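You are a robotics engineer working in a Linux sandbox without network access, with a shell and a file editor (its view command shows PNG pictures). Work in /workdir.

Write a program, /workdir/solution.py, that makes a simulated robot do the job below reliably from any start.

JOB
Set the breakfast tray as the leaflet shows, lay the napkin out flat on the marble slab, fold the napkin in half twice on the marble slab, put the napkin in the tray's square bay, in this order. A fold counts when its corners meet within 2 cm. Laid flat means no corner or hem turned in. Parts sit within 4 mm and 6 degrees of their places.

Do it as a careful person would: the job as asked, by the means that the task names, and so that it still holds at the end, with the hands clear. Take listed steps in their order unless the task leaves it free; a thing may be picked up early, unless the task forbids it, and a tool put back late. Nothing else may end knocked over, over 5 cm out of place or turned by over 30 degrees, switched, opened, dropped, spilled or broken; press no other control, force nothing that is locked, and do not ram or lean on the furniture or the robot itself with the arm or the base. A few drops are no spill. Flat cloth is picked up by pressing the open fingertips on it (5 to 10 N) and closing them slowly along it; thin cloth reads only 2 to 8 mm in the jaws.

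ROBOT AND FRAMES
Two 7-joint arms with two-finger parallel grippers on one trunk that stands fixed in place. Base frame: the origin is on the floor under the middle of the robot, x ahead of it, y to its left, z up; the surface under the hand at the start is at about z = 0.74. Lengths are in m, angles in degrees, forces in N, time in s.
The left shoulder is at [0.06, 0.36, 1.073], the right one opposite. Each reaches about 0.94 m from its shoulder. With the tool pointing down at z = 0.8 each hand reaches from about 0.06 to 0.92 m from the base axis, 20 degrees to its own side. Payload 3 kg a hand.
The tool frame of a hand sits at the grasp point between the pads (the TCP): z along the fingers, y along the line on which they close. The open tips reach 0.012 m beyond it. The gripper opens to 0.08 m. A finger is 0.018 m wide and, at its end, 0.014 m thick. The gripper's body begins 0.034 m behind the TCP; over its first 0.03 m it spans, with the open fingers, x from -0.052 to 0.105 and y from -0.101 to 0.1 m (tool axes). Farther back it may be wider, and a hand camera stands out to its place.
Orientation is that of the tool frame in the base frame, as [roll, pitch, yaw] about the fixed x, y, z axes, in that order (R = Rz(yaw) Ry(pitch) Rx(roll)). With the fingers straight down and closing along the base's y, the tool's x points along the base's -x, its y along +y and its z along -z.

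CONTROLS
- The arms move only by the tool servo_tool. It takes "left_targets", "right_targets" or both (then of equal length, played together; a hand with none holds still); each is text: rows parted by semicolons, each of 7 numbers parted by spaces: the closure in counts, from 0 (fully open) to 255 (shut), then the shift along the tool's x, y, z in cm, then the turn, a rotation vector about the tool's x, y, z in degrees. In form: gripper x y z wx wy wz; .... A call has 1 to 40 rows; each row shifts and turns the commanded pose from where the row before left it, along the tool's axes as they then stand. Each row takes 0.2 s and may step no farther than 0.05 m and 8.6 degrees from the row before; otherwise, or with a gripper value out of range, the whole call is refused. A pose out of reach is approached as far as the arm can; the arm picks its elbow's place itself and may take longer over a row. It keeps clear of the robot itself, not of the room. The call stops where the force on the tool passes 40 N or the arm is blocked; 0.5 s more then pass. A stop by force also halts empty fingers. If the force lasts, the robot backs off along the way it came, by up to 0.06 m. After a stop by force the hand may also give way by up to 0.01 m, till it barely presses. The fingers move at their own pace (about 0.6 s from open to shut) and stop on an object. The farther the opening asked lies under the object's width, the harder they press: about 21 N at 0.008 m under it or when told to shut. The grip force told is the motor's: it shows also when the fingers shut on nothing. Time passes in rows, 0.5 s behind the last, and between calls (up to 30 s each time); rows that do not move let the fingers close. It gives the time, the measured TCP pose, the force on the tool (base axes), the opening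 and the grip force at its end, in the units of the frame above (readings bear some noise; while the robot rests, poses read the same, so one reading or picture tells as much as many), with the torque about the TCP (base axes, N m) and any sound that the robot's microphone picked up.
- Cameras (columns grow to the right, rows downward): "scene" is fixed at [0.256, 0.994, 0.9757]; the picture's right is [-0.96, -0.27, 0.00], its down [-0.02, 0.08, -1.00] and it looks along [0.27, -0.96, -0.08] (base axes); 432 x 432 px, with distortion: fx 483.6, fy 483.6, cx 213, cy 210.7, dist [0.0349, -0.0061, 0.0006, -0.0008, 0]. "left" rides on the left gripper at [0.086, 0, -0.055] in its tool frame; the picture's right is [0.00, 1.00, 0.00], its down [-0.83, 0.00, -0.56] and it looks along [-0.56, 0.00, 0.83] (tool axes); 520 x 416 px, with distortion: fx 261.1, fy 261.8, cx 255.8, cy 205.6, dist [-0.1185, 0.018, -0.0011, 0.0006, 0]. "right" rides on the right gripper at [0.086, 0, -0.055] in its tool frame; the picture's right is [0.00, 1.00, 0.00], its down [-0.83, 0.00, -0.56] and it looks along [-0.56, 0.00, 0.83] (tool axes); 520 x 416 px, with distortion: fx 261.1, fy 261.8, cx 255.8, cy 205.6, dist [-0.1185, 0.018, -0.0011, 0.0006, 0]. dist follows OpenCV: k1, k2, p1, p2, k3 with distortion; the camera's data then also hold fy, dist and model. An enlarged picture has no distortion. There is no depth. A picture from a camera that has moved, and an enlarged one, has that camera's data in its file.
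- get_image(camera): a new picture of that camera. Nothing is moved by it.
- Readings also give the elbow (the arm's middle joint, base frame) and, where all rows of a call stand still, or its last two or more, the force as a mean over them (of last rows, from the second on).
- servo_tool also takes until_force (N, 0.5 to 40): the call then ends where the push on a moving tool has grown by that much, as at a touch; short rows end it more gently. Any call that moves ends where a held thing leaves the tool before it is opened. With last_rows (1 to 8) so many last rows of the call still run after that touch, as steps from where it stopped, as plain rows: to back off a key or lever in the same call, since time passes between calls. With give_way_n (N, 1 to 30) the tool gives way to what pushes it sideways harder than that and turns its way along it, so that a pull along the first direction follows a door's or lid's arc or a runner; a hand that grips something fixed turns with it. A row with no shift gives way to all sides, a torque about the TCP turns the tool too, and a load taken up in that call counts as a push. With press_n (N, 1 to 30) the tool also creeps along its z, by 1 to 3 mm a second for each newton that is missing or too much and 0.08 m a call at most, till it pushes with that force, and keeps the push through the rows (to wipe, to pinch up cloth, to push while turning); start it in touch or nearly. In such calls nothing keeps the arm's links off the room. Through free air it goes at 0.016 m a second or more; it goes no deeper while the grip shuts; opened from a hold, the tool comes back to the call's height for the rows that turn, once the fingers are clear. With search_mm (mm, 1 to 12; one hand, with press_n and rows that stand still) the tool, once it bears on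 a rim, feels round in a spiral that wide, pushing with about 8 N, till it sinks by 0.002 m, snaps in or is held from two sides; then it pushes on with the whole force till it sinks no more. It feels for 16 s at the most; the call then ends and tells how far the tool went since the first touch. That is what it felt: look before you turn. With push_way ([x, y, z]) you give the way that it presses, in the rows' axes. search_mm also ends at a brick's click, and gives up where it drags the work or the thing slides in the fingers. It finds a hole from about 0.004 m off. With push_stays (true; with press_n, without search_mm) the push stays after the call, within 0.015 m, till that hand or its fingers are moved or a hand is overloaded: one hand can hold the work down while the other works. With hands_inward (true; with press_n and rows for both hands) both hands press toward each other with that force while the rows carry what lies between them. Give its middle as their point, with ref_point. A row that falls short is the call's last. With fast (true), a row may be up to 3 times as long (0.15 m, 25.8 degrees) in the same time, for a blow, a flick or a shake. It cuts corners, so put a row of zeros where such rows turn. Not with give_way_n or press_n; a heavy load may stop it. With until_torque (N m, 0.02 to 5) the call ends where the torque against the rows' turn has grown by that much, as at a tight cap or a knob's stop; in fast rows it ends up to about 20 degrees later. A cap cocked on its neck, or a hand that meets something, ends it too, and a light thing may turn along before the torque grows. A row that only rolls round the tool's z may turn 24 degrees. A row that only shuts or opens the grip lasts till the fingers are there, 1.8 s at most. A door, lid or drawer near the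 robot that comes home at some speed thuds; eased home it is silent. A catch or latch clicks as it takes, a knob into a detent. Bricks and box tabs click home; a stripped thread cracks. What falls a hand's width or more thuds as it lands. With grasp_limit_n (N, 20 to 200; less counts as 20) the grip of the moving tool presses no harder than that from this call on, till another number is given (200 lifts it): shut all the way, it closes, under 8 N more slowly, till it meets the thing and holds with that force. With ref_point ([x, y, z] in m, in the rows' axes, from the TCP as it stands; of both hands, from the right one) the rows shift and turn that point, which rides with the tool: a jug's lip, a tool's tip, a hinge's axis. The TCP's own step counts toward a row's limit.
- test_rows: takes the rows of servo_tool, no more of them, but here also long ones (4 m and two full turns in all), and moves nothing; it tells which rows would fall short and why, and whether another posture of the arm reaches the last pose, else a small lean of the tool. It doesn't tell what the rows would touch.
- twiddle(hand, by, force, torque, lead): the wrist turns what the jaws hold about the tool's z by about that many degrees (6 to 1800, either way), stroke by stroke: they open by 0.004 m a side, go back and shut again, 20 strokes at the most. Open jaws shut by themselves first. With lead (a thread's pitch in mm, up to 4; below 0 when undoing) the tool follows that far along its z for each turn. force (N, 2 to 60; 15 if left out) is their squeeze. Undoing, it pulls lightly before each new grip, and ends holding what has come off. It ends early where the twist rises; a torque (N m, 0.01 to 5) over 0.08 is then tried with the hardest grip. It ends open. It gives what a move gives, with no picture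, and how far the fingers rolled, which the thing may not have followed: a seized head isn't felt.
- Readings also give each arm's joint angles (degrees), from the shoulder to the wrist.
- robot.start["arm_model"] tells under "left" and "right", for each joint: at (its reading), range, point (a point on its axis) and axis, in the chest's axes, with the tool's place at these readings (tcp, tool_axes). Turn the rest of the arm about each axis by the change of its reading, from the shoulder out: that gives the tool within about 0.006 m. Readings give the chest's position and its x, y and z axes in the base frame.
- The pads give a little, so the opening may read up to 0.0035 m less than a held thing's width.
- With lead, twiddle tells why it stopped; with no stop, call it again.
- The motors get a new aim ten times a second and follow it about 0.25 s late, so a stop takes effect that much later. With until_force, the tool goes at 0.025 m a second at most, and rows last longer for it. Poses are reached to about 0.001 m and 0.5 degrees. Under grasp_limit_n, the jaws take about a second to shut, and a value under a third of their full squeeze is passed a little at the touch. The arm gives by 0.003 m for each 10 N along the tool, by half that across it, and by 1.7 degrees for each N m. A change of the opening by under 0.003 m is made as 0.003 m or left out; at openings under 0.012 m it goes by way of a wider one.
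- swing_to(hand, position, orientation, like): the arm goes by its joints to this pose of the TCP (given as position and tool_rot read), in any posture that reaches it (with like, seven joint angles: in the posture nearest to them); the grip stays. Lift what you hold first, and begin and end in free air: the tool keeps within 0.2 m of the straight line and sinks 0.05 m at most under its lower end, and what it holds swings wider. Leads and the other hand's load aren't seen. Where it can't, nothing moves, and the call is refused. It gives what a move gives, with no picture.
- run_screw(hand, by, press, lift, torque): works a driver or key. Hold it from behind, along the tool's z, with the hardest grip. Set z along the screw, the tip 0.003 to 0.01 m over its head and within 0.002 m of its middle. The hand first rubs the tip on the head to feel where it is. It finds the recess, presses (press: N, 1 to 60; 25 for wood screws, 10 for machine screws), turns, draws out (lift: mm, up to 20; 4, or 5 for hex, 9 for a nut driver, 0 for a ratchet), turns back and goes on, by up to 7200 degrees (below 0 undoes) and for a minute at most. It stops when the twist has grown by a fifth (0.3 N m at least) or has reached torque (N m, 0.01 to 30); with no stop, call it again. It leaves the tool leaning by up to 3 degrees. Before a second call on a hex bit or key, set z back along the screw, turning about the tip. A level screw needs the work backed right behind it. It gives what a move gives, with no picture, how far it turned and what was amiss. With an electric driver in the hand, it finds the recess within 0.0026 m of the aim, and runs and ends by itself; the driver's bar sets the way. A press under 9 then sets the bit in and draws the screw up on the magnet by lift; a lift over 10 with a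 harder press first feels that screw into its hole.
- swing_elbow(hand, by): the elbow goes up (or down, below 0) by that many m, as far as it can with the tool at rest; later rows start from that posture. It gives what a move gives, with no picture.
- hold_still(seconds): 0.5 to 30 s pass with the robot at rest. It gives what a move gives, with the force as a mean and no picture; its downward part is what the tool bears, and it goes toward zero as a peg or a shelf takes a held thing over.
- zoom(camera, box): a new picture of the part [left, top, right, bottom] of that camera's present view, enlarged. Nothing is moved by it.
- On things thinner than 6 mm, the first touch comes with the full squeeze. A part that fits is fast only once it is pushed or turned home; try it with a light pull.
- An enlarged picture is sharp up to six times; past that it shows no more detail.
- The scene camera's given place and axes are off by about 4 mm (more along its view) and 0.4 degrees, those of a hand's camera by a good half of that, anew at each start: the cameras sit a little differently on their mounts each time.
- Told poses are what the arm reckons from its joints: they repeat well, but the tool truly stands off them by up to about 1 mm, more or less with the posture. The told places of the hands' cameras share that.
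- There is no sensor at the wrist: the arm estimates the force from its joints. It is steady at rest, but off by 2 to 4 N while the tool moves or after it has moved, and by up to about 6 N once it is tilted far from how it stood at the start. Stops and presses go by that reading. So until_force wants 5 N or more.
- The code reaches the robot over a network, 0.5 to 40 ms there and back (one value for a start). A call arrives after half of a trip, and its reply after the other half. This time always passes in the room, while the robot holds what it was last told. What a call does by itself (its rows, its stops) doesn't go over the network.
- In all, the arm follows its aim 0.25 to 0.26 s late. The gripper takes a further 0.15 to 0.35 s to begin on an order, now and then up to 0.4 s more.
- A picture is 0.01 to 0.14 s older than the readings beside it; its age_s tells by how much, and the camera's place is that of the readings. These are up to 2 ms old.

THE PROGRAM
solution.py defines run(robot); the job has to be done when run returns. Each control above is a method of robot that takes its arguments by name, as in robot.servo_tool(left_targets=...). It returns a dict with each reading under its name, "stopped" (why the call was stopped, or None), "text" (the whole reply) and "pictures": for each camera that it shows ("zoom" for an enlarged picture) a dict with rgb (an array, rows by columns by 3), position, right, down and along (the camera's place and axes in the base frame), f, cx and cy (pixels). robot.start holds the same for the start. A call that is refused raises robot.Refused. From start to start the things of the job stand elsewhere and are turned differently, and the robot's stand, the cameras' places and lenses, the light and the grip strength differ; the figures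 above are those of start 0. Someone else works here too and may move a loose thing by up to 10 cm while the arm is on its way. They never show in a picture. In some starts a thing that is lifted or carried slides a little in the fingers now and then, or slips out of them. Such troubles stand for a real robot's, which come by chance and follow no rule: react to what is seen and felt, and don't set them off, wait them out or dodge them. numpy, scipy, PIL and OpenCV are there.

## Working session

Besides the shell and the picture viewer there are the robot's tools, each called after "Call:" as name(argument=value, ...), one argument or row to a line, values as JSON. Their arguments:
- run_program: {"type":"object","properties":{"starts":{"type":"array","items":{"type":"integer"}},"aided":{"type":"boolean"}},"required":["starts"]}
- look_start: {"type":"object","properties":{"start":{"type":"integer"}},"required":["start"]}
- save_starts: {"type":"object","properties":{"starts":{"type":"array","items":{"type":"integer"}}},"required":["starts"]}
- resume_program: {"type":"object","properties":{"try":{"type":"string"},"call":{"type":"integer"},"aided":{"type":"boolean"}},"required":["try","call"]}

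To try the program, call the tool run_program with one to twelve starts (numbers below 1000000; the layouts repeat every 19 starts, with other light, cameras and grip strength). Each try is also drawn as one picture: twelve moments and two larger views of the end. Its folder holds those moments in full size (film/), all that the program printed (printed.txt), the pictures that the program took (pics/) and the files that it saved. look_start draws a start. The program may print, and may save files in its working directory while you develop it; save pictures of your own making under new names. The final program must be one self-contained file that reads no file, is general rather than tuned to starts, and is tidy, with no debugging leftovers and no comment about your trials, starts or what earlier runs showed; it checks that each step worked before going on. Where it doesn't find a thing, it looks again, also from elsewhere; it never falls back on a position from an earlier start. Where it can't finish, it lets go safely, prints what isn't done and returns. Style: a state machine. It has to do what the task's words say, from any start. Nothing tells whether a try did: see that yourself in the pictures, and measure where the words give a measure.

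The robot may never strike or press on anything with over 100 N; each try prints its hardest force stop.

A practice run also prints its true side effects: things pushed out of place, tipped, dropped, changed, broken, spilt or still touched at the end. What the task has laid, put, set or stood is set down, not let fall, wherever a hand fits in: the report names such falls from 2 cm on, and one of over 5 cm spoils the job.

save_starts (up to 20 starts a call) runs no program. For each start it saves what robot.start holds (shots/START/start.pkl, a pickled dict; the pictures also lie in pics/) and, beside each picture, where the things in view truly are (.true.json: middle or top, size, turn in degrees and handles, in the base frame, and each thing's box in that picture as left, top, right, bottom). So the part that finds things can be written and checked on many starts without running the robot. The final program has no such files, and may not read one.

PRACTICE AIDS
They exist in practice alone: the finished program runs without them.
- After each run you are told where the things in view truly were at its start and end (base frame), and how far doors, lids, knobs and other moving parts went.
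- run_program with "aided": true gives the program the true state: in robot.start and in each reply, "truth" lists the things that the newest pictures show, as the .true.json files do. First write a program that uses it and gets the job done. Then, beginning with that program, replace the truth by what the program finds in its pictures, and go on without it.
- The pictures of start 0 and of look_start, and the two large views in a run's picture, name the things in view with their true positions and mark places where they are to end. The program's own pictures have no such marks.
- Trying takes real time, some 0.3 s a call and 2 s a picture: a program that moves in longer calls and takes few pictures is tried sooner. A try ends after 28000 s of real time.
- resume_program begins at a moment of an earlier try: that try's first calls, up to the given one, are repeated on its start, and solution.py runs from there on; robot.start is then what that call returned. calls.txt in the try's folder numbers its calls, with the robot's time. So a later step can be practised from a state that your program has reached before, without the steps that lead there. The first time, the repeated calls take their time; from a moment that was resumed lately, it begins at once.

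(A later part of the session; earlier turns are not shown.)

View /workdir/view/a.png

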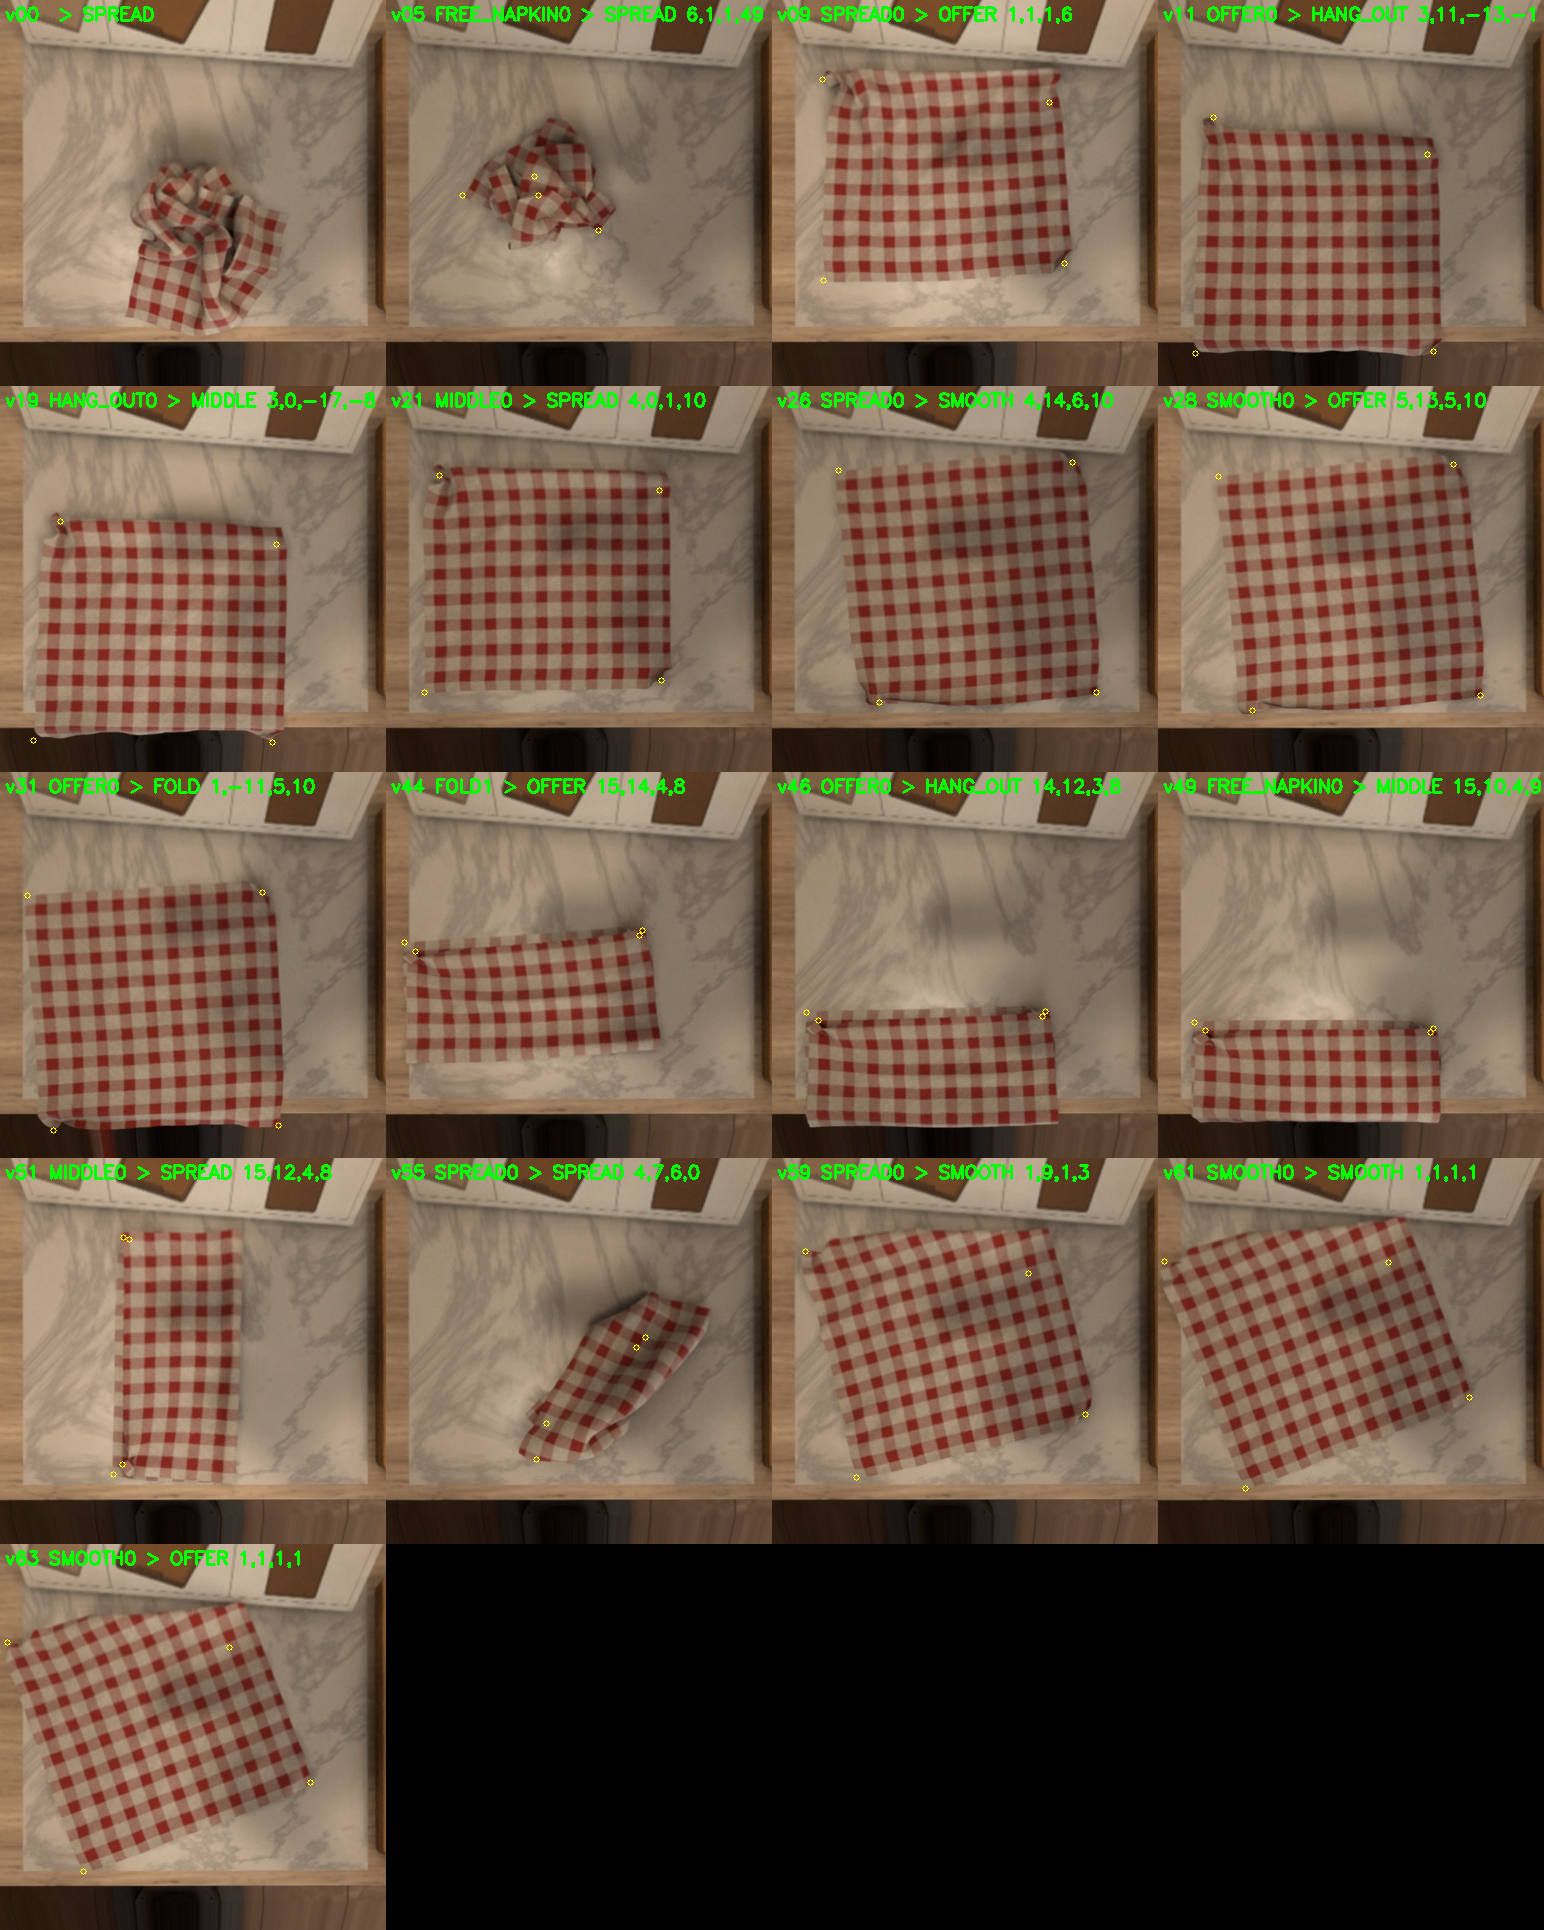

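```bash
cd /workdir; wc -l src/*.py; cat src/70_napkin.py
```

```text
   387 src/10_base.py
    69 src/20_calib.py
   105 src/25_outlines.py
   214 src/30_parts.py
   207 src/40_room.py
   387 src/50_tray.py
   134 src/55_fallen.py
   164 src/60_cloth.py
   711 src/70_napkin.py
   286 src/90_job.py
  2664 total
# ---------------------------------------------------------------- handling the napkin

TOUCH = TABLE + TIP
HOVER = TABLE + 0.09
JAWS = 0.04
PINCH_WAYS = ((0.01, 0.01, 45), (0.012, 0.007, 0), (0.007, 0.012, 90))
TABLE_EDGE = -0.225
OVERHANG = 0.017
SCOOP_LEANS, CARRY_LEAN = (-30, -25, -20), -10
READY_X, READY_Z = 0.39, 0.13
WELL_OUT = 0.8
TWO_LAYERS = 0.00205
FOLDED_SIZE = NAPKIN * np.array([[1, 1], [1, 0.5], [0.5, 0.5]])


def pinch_pose(frame, way, yaw, pitch=0.0, lean=(0.0, 0.0)):
    """The pose, near that yaw, that closes on a corner. The way gives the place from its tip and the inward line."""
    return pose(to_world(frame, way[:2]), TOUCH, yaw + wrap(frame[2] + way[2] + 90 - yaw, 180), pitch, lean)


def adjacent(a, b):
    return sum(a.kind) % 2 != sum(b.kind) % 2


def hanging_yaw(hand, pair):
    """The yaw at which to take that hand's corner for the jaws to come square to the hem as it hangs between the hands."""
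    frame = pair[hand].frame
    x, y = to_frame(frame, pair[OTHER[hand]].frame[:2])
    hem, turn = (frame[2], 45) if x > y else (frame[2] + 90, -45)
    return -90 * SIDE[hand] - turn - wrap(-90 * SIDE[hand] - hem)


def side_by_side(frame, z, half, lean=0.0):
    """The poses of both hands on either side of a frame, closing along it and leaning ahead.

    Close hands lean apart. A hand far out leans inward, so that its wrist stays bent.
    """
    poses = {}
    for hand, s in SIDE.items():
        place = to_world(frame, (0, s * half))
        outward = 6 if 0 < half < 0.1 else -120 * max(s * place[1] - 0.13, 0)
        poses[hand] = pose(place, TABLE + z, frame[2] - 90 * s, 0, lean * unit(frame[2]) + outward * unit(frame[2] + 90 * s))
    return poses


def ahead(frame, distance):
    return np.append(to_world(frame, (distance, 0)), frame[2])


def paths(*stages):
    return {hand: [stage[hand] for stage in stages] for hand in stages[0]}


class NapkinHandler:
    """Spreads, folds and stows the napkin.

    A pinch off the flat leaves a crease, so it is used only to open the heap. For all else an end is slid out
    over the table's edge, where a finger gets under it.
    """

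    # The stages of a fold: how far the hands are short of the far end, how high, and how they lean.
    FOLD_OVER = ((0.14, 0.135, CARRY_LEAN), (0.085, 0.085, CARRY_LEAN))
    FOLD_DOWN = ((0.043, 0.05, 10), (0.015, 0.025, 20))
    FOLD_AGAIN = ((0.1, 0.08, CARRY_LEAN), (0.085, 0.125, CARRY_LEAN))

    def __init__(self, cell):
        self.cell, self.arms, self.room = cell, cell.arms, cell.room
        self.view = self.sheet = self.end = None
        self.heading = self.expected_y = 0.0
        self.folds = None
        self.kinds = {}
        self.missed = []
        self.regripping = False

    @property
    def line(self):
        """How far left of the slab's middle the napkin is worked on, so that both arms are at ease."""
        return np.clip(-self.room.slab[1], 0.015, 0.045)

    @property
    def top(self):
        return CLOTH + 0.003 * (self.folds or 0)

    @property
    def brink(self):
        """Where an end has to lie for the fingers to get under it. Of two loose layers, the lower one may be shorter."""
        return TABLE_EDGE - OVERHANG - (0.006 if self.regripping else 0.002) * (self.folds == 1)

    def place(self, x, y):
        """A frame on the slab that faces away from the robot."""
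        return np.append(self.room.on_slab(x, y), self.room.slab[2])

    # looking

    def overview(self, hand, x=0.0, y=0.0):
        """An enlarged picture of the slab, or of a place beside it, from above."""
        room = self.room
        self.arms.set_opening(hand, OPEN)
        for attempt, (distance, slant) in enumerate(((0.47, 24), (0.47, 24), (0.47, 31), (0.44, 38))):
            if attempt == 1:
                self.cell.park(hand)
            if self.cell.travel(hand, viewpoint(room.on_slab(x + 0.09, y), distance, 0, slant)):
                if self.arms.twist(hand) > 45:
                    self.arms.swing(hand, self.arms.aim[hand])
                return self.arms.zoom(hand, lift(to_world(room.slab, rectangle((x - 0.03, y), (0.44, 0.54))), TABLE))
        raise Trouble("there is no view of the slab")

    def ground(self):
        """The part of the table on which the napkin may lie."""
        return to_world(self.room.slab, make_grid((TABLE_EDGE + 0.003, -0.5), (self.leaflet_foot() + 0.03, 0.34), 0.0015))

    def survey(self):
        """Finds the napkin as it lies now, following it where it runs out of the picture."""
        room, y, elsewhere = self.room, self.expected_y, [0.0, -0.27, 0.25]
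        for _ in range(6):
            hand = "left" if y > 0.05 and room.on_slab(0, y)[1] > 0.1 else "right"
            self.cell.park(OTHER[hand])
            self.view = self.overview(hand, y=y)
            self.sheet = find_sheet(self.view, self.ground(), self.heading)
            note(self.view, (), "survey")  #dev
            print("  sheet", self.sheet and (to_frame(room.slab, self.sheet.frame), self.sheet.size, round(self.sheet.fill, 3)))  #dev
            if self.sheet:
                across = to_frame(room.slab, self.sheet.points)[:, 1]
                if np.abs(across - y).max() < 0.26:
                    self.heading = self.sheet.frame[2]
                    return
                y = (across.min() + across.max()) / 2
            else:
                elsewhere = [other for other in elsewhere if other != y]
                if not elsewhere:
                    break
                y = elsewhere[0]
        raise Trouble("the napkin is nowhere to be seen")

    def leaflet_foot(self):
        """How far ahead of the slab's middle the leaflet begins."""
        room = self.room
        return min(to_frame(room.slab, to_world(room.leaflet, [[0, -0.17], [0, 0.17]]))[:, 0])

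    def open_corner(self, far, hand):
        """That corner of the napkin's rectangle, told by its checks."""
        guess = sheet_corner(self.sheet, far, hand)
        return max((fit_corner(self.view, guess._replace(kind=kind), 0.014, 8) for kind in KINDS), key=lambda c: c.score)

    def on_slab(self):
        return np.all(np.abs(to_frame(self.room.slab, self.sheet.points)) < SLAB / 2 + 0.008)

    def reaches_edge(self):
        return to_frame(self.room.slab, self.sheet.points)[:, 0].min() < TABLE_EDGE + 0.006

    def has_size(self, folds):
        """Whether the napkin is a smooth rectangle, as large as that many folds leave it."""
        excess = self.sheet.size - FOLDED_SIZE[folds]
        return self.sheet.fill > 0.86 and np.all((excess > -0.016) & (excess < 0.026))

    def is_narrow(self):
        """Whether the napkin lies open but for a strip along one of its sides."""
        length, width = self.sheet.size
        return self.sheet.fill > 0.86 and length > NAPKIN - 0.004 and 0.25 < width < NAPKIN - 0.003

    def lies_flat(self):
        """Whether the napkin shows its whole square, with all four corners turned out. Notes which is which."""
        if not self.has_size(0):
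            return False
        corners = {(far, hand): self.open_corner(far, hand) for far in (False, True) for hand in HANDS}
        print("  flat", *["%d%d %.2f %s" % (*c.kind, c.score, c.frame) for c in corners.values()])  #dev
        self.kinds = {hand: corners[False, hand].kind for hand in HANDS}
        return min(corner.score for corner in corners.values()) > WELL_OUT

    def top_corners(self):
        """About where the last fold has laid the corners of the top layer, by the hand that is nearer to each."""
        if self.folds == 1:
            sheet = Sheet(self.sheet.frame + [0, 0, 90], self.sheet.size[::-1])
            return {hand: sheet_corner(sheet, True, hand)._replace(kind=kind[::-1]) for hand, kind in self.kinds.items()}
        along_hem, along_side = self.kinds["left"]
        return {"left": sheet_corner(self.sheet, True, "left")._replace(kind=(along_hem, 1 - along_side))}

    def corners_meet(self, slack=0.0):
        """Whether the corners that the last fold laid on top have come to lie on those below."""
        tops = self.top_corners().values()
        print("  tips", [round(fit_corner(self.view, top, 0.014, 8).score, 2) for top in tops])  #dev
        if self.folds == 1 and min(fit_corner(self.view, top, 0.014, 8).score for top in tops) < 0.7:
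            return False
        shift = max(layer_shift(self.view, top) for top in tops)
        print("  meet", np.round(shift * 1000), np.round(self.sheet.size * 1000))  #dev
        return max(shift - 0.005, *(self.sheet.size - 1.025 * FOLDED_SIZE[self.folds])) < 0.0135 + slack

    def find_hem(self):
        """Notes a hem that lies straight and faces the robot, with both corners out. False where there is none."""
        corners = find_corners(self.view, self.sheet.points.min(0) - 0.02, self.sheet.points.max(0) + 0.02)
        for left, right in itertools.permutations([corner for corner in corners if corner.score > 0.85], 2):
            across = (left.frame - right.frame)[:2]
            askew = wrap(bearing(across) - 90 - np.array([left.frame[2] + 90, right.frame[2], self.room.slab[2]]))
            if adjacent(left, right) and abs(norm(across) - NAPKIN) < 0.012 and np.all(np.abs(askew) < (10, 10, 35)):
                self.end = end_between(self.view, left.frame[:2], right.frame[:2], self.top)
                return True
        return False

    def note_near_end(self):
        """Notes the end of the flat or folded napkin that is to be lifted next."""
        if self.folds == 0:
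            corners = [self.open_corner(False, hand) for hand in HANDS]
        else:
            corners = [fit_corner(self.view, sheet_corner(self.sheet, False, hand), 0.009, 5) for hand in HANDS]
        note(self.view, corners, "end")  #dev
        places = to_frame(self.sheet.frame, [corner.frame[:2] for corner in corners])
        if self.folds == 1:
            places[:, 0] = 0.002 - NAPKIN / 2
        self.end = end_between(self.view, *to_world(self.sheet.frame, places), self.top)

    def follows_end(self):
        self.end = self.end and follow_end(self.view, self.end, self.top)
        return self.end is not None

    def end_places(self, *insets):
        """Where the noted end lies in the slab's frame, that far in from its left and its right side."""
        return {hand: to_frame(self.room.slab, to_world(self.end.frame, (0, SIDE[hand] * (self.end.width / 2 - inset))))
                for hand, inset in zip(HANDS, insets or (0, 0))}

    def excess_overhang(self):
        """How much farther than the fingers need the two corners of the noted end stick out over the table's edge."""
        print("  end", *self.end_places().values())  #dev
        return np.array([self.brink - place[0] for place in self.end_places().values()])

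    def overhangs(self, slack):
        return np.all(np.abs(self.excess_overhang() - 0.001) < 0.0048 + slack)

    def near_bay(self):
        return norm(to_frame(self.room.tray, self.sheet.frame[:2]) - BAY) < 0.08

    def in_bay(self):
        reach = np.abs(to_frame(self.room.tray, self.sheet.points) - BAY).max(-1)
        print("  bay", to_frame(self.room.tray, self.sheet.frame[:2]) - BAY, np.percentile(reach, [99, 99.8, 100]))  #dev
        return np.percentile(reach, 99.8) < BAY_SIDE / 2

    # the fingers

    def stances(self, hand, corner, yaw):
        """The ways, pitches and poses in which the hand has room to pinch there, with both fingers on the table."""
        for way, turn, pitch in itertools.product(PINCH_WAYS, (0, -180, 180), (0, -15, 15)):
            p = pinch_pose(corner.frame, way, yaw + turn, pitch)
            nearest = to_frame(self.room.slab, p[:2])[0] - JAWS / 2 * abs(unit(p[3])[1])
            if (nearest > TABLE_EDGE + 0.003 and wrist_allows(hand, p) and arm_strain(hand, p) < 1
                    and self.room.clearance(shifted(p, dz=0.01), hand_points(JAWS)) > 0.005):
                yield way, pitch, p

    def hover(self, hand, corner, yaw):
        """Takes the hand over the cloth in the first way that has room. Gives that way and the hand's pitch."""
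        self.arms.set_opening(hand, JAWS)
        for way, pitch, p in self.stances(hand, corner, yaw):
            if self.cell.travel(hand, at_height(p, HOVER)) and self.arms.reaches({hand: [p]}):
                return way, pitch
        raise Trouble(f"the {hand} hand cannot get at the napkin")

    def touch(self, hand, p):
        """Lowers the fingertips until they bear on the cloth."""
        if self.arms.move(hand, shifted(p, dz=0.03), settle=2):
            raise Trouble("something is in the way of the fingers")
        self.arms.move(hand, shifted(p, dz=-0.008), step=0.004, until_force=5)

    def pinch(self, hand, p):
        """Presses the open fingertips on the cloth, closes them along it and lifts it a little."""
        arms = self.arms
        self.touch(hand, p)
        arms.grip([hand], JAWS, JAWS, 0.014, 0, 0, 0, press_n=7)
        arms.aim[hand] = arms.measured(hand)
        print("  PINCH", hand, p, arms.aim[hand][2], arms.opening(hand))  #dev
        arms.move(hand, shifted(p, dz=0.025), step=0.01, settle=1)
        print("    width", arms.opening(hand))  #dev
        return self.holds(hand)

    def holds(self, hand):
        return self.arms.closure[hand] == counts(0) and self.arms.opening(hand) > 0.0001

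    def half_span(self):
        return norm((self.arms.aim["left"] - self.arms.aim["right"])[:2]) / 2

    def rise(self, hand):
        """Opens the fingers and takes them off the cloth."""
        arms = self.arms
        arms.set_opening(hand, JAWS)
        arms.move(hand, arms.aim[hand], at_height(arms.aim[hand], max(arms.aim[hand][2], HOVER)), settle=2)

    def release(self, hand):
        self.arms.grip([hand], JAWS, JAWS)
        self.rise(hand)
        with self.cell.keeping_off(OTHER[hand]):
            self.cell.park(hand)

    def carry(self, waypoints, **options):
        stopped = self.arms.move_both(waypoints, **options)
        print("  carry", *[(self.arms.measured(h)[:4], self.arms.opening(h)) for h in waypoints], stopped or "")  #dev
        if stopped or not all(self.holds(hand) for hand in waypoints):
            raise Trouble(f"the napkin was not carried ({stopped or 'it slipped'})")

    def let_go(self, strokes, opening=0.03):
        """Opens the fingers and strokes the cloth that they held flat, each hand by its own shift."""
        arms = self.arms
        for hand in strokes:
            arms.set_opening(hand, opening)
        arms.move_both({hand: [arms.aim[hand]] for hand in strokes}, settle=3)
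        ends = {hand: shifted(arms.aim[hand], *stroke) for hand, stroke in strokes.items()}
        arms.move_both({hand: [end] for hand, end in ends.items()}, step=0.008)
< truncated lines 316-472 >
...m, or None."""
        middle, options = self.sheet.points.mean(0), []
        for left, right in itertools.permutations(grips, 2):
            across = (left.frame - right.frame)[:2]
            if 0.2 < norm(across) < 0.335 and (not (left.kind and right.kind) or adjacent(left, right)):
                aside = abs((middle - left.frame[:2]) @ unit(bearing(across) + 90))
                through_middle = max(norm(across) - 0.25, 0) * max(0.05 - aside, 0)
                worth = left.score + right.score + across[1] - 5 * max(0.03 - across[1], 0) - 300 * through_middle
                options.append((worth, {"left": left, "right": right}))
        for worth, pair in sorted(options, key=lambda option: -option[0])[:200]:
            if all(any(self.stances(hand, grip, hanging_yaw(hand, pair))) for hand, grip in pair.items()):
                print("  pair", round(worth, 2))  #dev
                return pair
        return None

    def draw_out(self, hand):
        """Lifts the napkin by what the hand holds of it, and lays it out toward the hand's own side."""
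        arms, s = self.arms, SIDE[hand]
        places = ((-0.15, -0.1, 0.42), (-0.1, -0.02, 0.26), (0.0, 0.11, 0.08), (0.03, 0.15, 0.05), (0.03, 0.15, 0.02))
        path = [pose(self.room.on_slab(x, 0.02 + s * y), TABLE + z, -45 * s) for x, y, z in places]
        self.carry({hand: [at_height(arms.aim[hand], max(arms.aim[hand][2], TABLE + 0.2)), *path]}, step=0.03, settle=2)
        self.let_go({hand: (0.01, 0.02 * s)})
        self.missed.clear()

    def shake_out(self, grips):
        """Takes the napkin by the best grip alone and draws it out. Where no grip has room, as in the bay, it takes the middle."""
        for grip in grips:
            hand = "left" if grip.frame[1] > self.room.slab[1] - 0.03 else "right"
            if any(self.stances(hand, grip, -90 * SIDE[hand])):
                self.cell.park(OTHER[hand])
                self.take(hand, grip, -90 * SIDE[hand])
                return self.draw_out(hand)
        middle = pose(self.sheet.points.mean(0), TIP + (TRAY_FLOOR if self.near_bay() else TABLE), 0)
        self.cell.park("left")
        self.arms.set_opening("right", JAWS)
        if not (self.cell.travel("right", at_height(middle, HOVER)) and self.pinch("right", middle)):
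            raise Trouble("the napkin was not caught")
        self.draw_out("right")

    def spread(self, one_handed):
        """Takes the napkin by the two likeliest corners of a hem, stretches it between them and lays it down."""
        grips = [grip for grip in find_grips(self.view, self.sheet)
                 if sum(norm(grip.frame[:2] - place) < 0.03 for place in self.missed) < 2]
        self.folds, self.heading, self.expected_y = None, self.room.slab[2], 0.0
        pair = None if one_handed else self.best_pair(grips)
        note(self.view, pair.values() if pair else grips[:1], "pair")  #dev
        if not pair:
            return self.shake_out(grips)
        first, second = sorted(HANDS, key=lambda hand: pair[hand].score)
        self.cell.park(second)
        self.take(first, pair[first], hanging_yaw(first, pair))
        with self.cell.keeping_off(first):
            self.take(second, pair[second], hanging_yaw(second, pair))
        half = self.stretch()
        if 0.12 < half < 0.195:
            return self.lay_down(half)
        self.release(first)
        self.draw_out(second)

    def abreast(self, x, z, half, yaw=-90, lean=0):
        """The poses of both hands, side by side over the slab; the yaw is the left one's."""
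        line = 0.02 + max(half - 0.145, 0)
        return {hand: pose(self.room.on_slab(x, line + SIDE[hand] * half), TABLE + z, SIDE[hand] * yaw, 0, (lean, 0))
                for hand in HANDS}

    def stretch(self):
        """Hangs the napkin between the hands and draws it taut. Gives half of the span."""
        arms = self.arms
        half = min(self.half_span(), 0.12)
        raised = {hand: at_height(arms.aim[hand], TABLE + 0.14) for hand in HANDS}
        self.carry(paths(raised, self.abreast(-0.1, 0.36, half)), step=0.03, settle=2)
        for hand in HANDS:
            arms.raise_elbow(hand)
        arms.move_both(paths(self.abreast(-0.1, 0.36, 0.2)), step=0.006, until_force=5)
        half = norm((arms.measured("left") - arms.measured("right"))[:2]) / 2
        print("  half", half, arms.force("left"), arms.force("right"))  #dev
        snap(arms.robot, "taut")  #dev
        if not all(self.holds(hand) for hand in HANDS):
            raise Trouble("the napkin slipped")
        return half

    def lay_down(self, half):
        """Lets the hanging napkin down beyond the table's edge, and draws it over that and along the slab."""
        half -= 0.005
        end = min(0.12, self.leaflet_foot() - 0.035)
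        for back, lean in ((-0.28, 12), (-0.26, 12), (-0.24, 0)):
            way = paths(self.abreast(back, 0.36, half, lean=lean), self.abreast(back, 0.2, half, lean=lean),
                        self.abreast(-0.2, 0.15, half), self.abreast(-0.05, 0.06, half, -45), self.abreast(end - 0.04, 0.035, half, 0))
            if self.arms.reaches(way):
                break
        print("  back", back)  #dev
        self.carry(way, step=0.025)
        self.carry(paths(self.abreast(end, 0.017, half, 0)), step=0.01, settle=1)
        self.let_go({hand: (0, 0.04 * SIDE[hand]) for hand in HANDS})
        self.missed.clear()

    def smooth(self, hand, corner, turned_in=False, yaw=0):
        """Pins the cloth beside a corner with one finger, and strokes the tip out flat with the other.

        A tip that is turned in gets a long stroke, which meets it head on where there is room for that.
        """
        arms, hem = self.arms, 0 if abs(wrap(corner.frame[2] - yaw, 180)) > 45 else 90
        ways = [(0.006, 0.006, 45), (0, 0.024, 0) if hem == 0 else (0.024, 0, 90)] if turned_in else []
        ways.append((0, 0.011, 0) if hem == 0 else (0.011, 0, 90))
        opening = 0.078 if turned_in else 0.055
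        for way, pitch in itertools.product(ways, (0, -8, -16)):
            inward = unit(corner.frame[2] + way[2])
            end = shifted(pinch_pose(corner.frame, way, yaw, pitch, 1.4 * inward), *(opening / 2 * inward))
            start = shifted(end, *((opening / 2 - 0.0045) * inward))
            if self.room.clearance(shifted(end, dz=0.007), hand_points(opening)):
                arms.set_opening(hand, 0.013)
                if self.cell.travel(hand, at_height(start, HOVER)):
                    self.touch(hand, start)
                    arms.move_fingers({hand: at_height(end, arms.aim[hand][2])}, opening, round(opening / 0.006), press_n=4)
                    print("  smooth", way, pitch, arms.aim[hand], arms.opening(hand), arms.force(hand))  #dev
                    arms.move(hand, at_height(arms.aim[hand], HOVER), step=0.02)
                    return
        print("  NOROOM")  #dev

    def smooth_corners(self, again):
        """Smooths the corners that do not lie well, and at first also the far ones, which have been pinched."""
        for hand, far in itertools.product(("right", "left"), (True, False)):
            corner = self.open_corner(far, hand)
            if corner.score < 0.88 or (far and not again):
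                self.cell.park(OTHER[hand])
                self.smooth(hand, corner, corner.score < WELL_OUT and (again or not far))

    def smooth_fold(self):
        """Strokes down the tips of the top layer, which the fingers leave bent up."""
        for hand, guess in self.top_corners().items():
            corner = fit_checks(self.view, guess, (0.012, 0.012), (0.11, 0.11), 0.016, 6, self.top)
            self.cell.park(OTHER[hand])
            self.smooth(hand, corner, yaw=-90 * SIDE[hand])

    def hang_out(self):
        """Hangs the napkin from the noted hem, so that what is turned in falls out, and draws it down on the slab."""
        arms = self.arms
        line, _, half = self.lift_end(-0.17, 0.2)
        far = min(0.17, self.leaflet_foot() - 0.015)
        high, over = (side_by_side(self.place(x, line), 0.36, half, CARRY_LEAN) for x in (-0.12, far - 0.02))
        low = side_by_side(self.place(far - 0.35, line), 0.028, half, SCOOP_LEANS[0])
        self.carry(paths(high, over), step=0.025, settle=4)
        snap(arms.robot, "over")  #dev
        self.carry(paths(low), step=0.02, settle=1)
        arms.move_fingers({hand: shifted(arms.aim[hand], -0.004) for hand in HANDS}, 0.025, 5)
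        clear = ({hand: shifted(arms.aim[hand], x, 0, z) for hand in HANDS} for x, z in ((-0.02, 0.02), (-0.01, 0.05)))
        arms.move_both(paths(*clear, side_by_side(self.place(-0.15, line), 0.16, half, CARRY_LEAN)), step=0.02)
        self.heading = self.room.slab[2]

    # folding

    def fold(self):
        """Takes the near end by both sides and lays it on the far end, which it finds on the way.

        Where the lower layer has been drawn along, the end is lifted and laid once more.
        """
        arms, folds, width = self.arms, self.folds, self.end.width
        far = min(0.045, self.leaflet_foot() - 0.122)
        deeper = {hand: (1, 0.3)[folds] * (TABLE_EDGE - OVERHANG - place[0]) for hand, place in self.end_places().items()}
        line, aside, half = self.lift_end(far - 0.224, 0.16)

        def carry_over(corners, stages):
            left, right = (corner.frame[:2] for corner in corners.values())
            end = np.append((left + right) / 2, bearing(left - right) - 90)
            end[:2] = to_world(end, ((-0.0065, -0.001)[folds], aside + (norm(left - right) - width) / 2 * folds))
            for stage, (back, z, lean) in enumerate(stages):
                goals = {hand: side_by_side(ahead(end, -back - deeper[hand]), z + 0.003 * folds, half, lean)[hand] for hand in HANDS}
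                self.carry(paths(goals), step=0.015, settle=2 * (stage == len(stages) - 1))
            return end[2]

        below = Sheet(self.place(far - 0.08, line - aside), np.array([0.16, width]))
        corners = {hand: sheet_corner(below, True, hand) for hand in HANDS}
        carry_over(corners, self.FOLD_OVER)
        snap(arms.robot, "k1")  #dev
        corners = self.far_corners(corners, 0.0, 0.03, layered=folds == 1)
        heading = carry_over(corners, self.FOLD_DOWN)
        for _ in range(2):
            intool(self, "end")  #dev
            seen = self.far_corners(corners, 0.012, 0.024)
            drawn = {hand: (seen[hand].frame - corners[hand].frame)[:2] @ unit(heading) for hand in HANDS}
            print("  drawn", [round(d * 1000) for d in drawn.values()])  #dev
            if sum(drawn.values()) < 0.026 or min(corner.score for corner in seen.values()) < 0.62:
                break
            corners = {hand: c._replace(frame=c.frame + lift(drawn[hand] * unit(heading), 0)) for hand, c in corners.items()}
            heading = carry_over(corners, self.FOLD_AGAIN + self.FOLD_DOWN)
        arms.move_fingers({hand: shifted(arms.aim[hand], *(0.025 * unit(heading))) for hand in HANDS}, 0.026, 8)
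        arms.move_both({hand: [at_height(arms.aim[hand], HOVER)] for hand in HANDS}, step=0.02)
        self.heading, self.folds = heading - 90 * (folds == 0), folds + 1

    def far_corners(self, corners, farther, doubt, layered=False):
        """The corners of the lower layer, where the hands see them beside the layer that they hold.

        Where that is layered itself, its loose tips at the left blur the outline, and the checks tell their place.
        """
        views = {hand: self.arms.look(hand) for hand in HANDS}
        seen = {hand: fit_corner(views[hand], corner._replace(frame=corner.frame + [farther, 0, 0]), doubt, 330 * doubt)
                for hand, corner in corners.items()}
        [note(views[h], [seen[h]], "end" if farther else "k1") for h in HANDS]  #dev
        if min(corner.score for corner in seen.values()) < 0.62 and not farther:
            raise Trouble("the far corners of the napkin do not show")
        if layered:
            along_hem, along_side = self.kinds["left"]
            guess = Corner(np.append(seen["left"].frame[:2], self.room.slab[2] + 180), (1 - along_hem, along_side), 0)
            tips = fit_checks(views["left"], guess, (0.012, 0.012), (0.085, 0.11), 0.014, 6, CLOTH + 0.002)
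            print("  checks", (tips.frame - seen["left"].frame)[:2] * 1000, tips.score)  #dev
            if tips.score > 0.35:
                seen["left"] = seen["left"]._replace(frame=np.append(to_world(tips.frame, (-0.003, -0.002)), tips.frame[2]))
        return seen

    # putting it away

    def stow(self):
        """Takes the napkin by its last fold, turns that toward the tray and draws it over the rim into the bay."""
        arms, room, hand = self.arms, self.room, "right"
        line = to_frame(room.slab, self.end.frame[:2])[1]
        self.scoop([hand])
        self.end = None
        turning = []
        for share in np.linspace(0, 1, 7)[1:]:
            heading = room.slab[2] + 90 * share
            place = room.on_slab(-0.155 + 0.03 * share, line) - (0.078 + 0.015 * share) * unit(heading)
            turning.append(pose(place, TABLE + 0.02 + 0.012 * share, heading + 90, 0, SCOOP_LEANS[0] * max(1 - 2 * share, 0) * unit(room.slab[2])))
        self.carry({hand: turning}, step=0.01, turn=4, settle=1)
        report(arms.robot, "stow")  #dev
        drawing = [pose(to_world(room.tray, BAY + (x, y)), TABLE + z, room.tray[2] + 180)
                   for x, y, z in ((0.01, 0.2, 0.05), (0.003, 0.14, 0.075), (0, 0.04, 0.075), (0, -0.01, 0.055), (0, -0.05, 0.042))]
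        for part in (drawing[:2], drawing[2:3], drawing[3:]):
            self.carry({hand: part}, step=0.015, settle=1)
            report(arms.robot, "stow")  #dev
        arms.move_fingers({hand: shifted(arms.aim[hand], dy=-0.005)}, 0.026, 5)
        arms.move(hand, at_height(arms.aim[hand], HOVER), step=0.02)
        self.heading, self.expected_y = room.tray[2] + 90, -0.29

    def centre_in_bay(self):
        tray = self.room.tray
        self.slide(self.sheet.frame, np.append(to_world(tray, BAY), tray[2] + 90), TRAY_FLOOR)

    def free_hands(self):
        """Lets down on the slab what the hands still hold up of the napkin, and takes them off it."""
        arms = self.arms
        high = [hand for hand in HANDS if self.holds(hand) and arms.aim[hand][2] > TABLE + 0.09]
        if high:
            self.folds = self.end = None
            for hand in set(HANDS) - set(high):
                self.release(hand)
            shift = self.room.on_slab(-0.03, self.line) - np.mean([arms.aim[hand][:2] for hand in high], 0)
            over = {hand: shifted(arms.aim[hand], *shift) for hand in high}
            for goals in (over, {hand: at_height(p, TABLE + 0.06) for hand, p in over.items()}):
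                arms.move_both(paths(goals), step=0.025)
        arms.grip(HANDS, JAWS, JAWS)
        for hand in sorted(HANDS, key=lambda hand: -arms.aim[hand][2]):
            self.release(hand)
```

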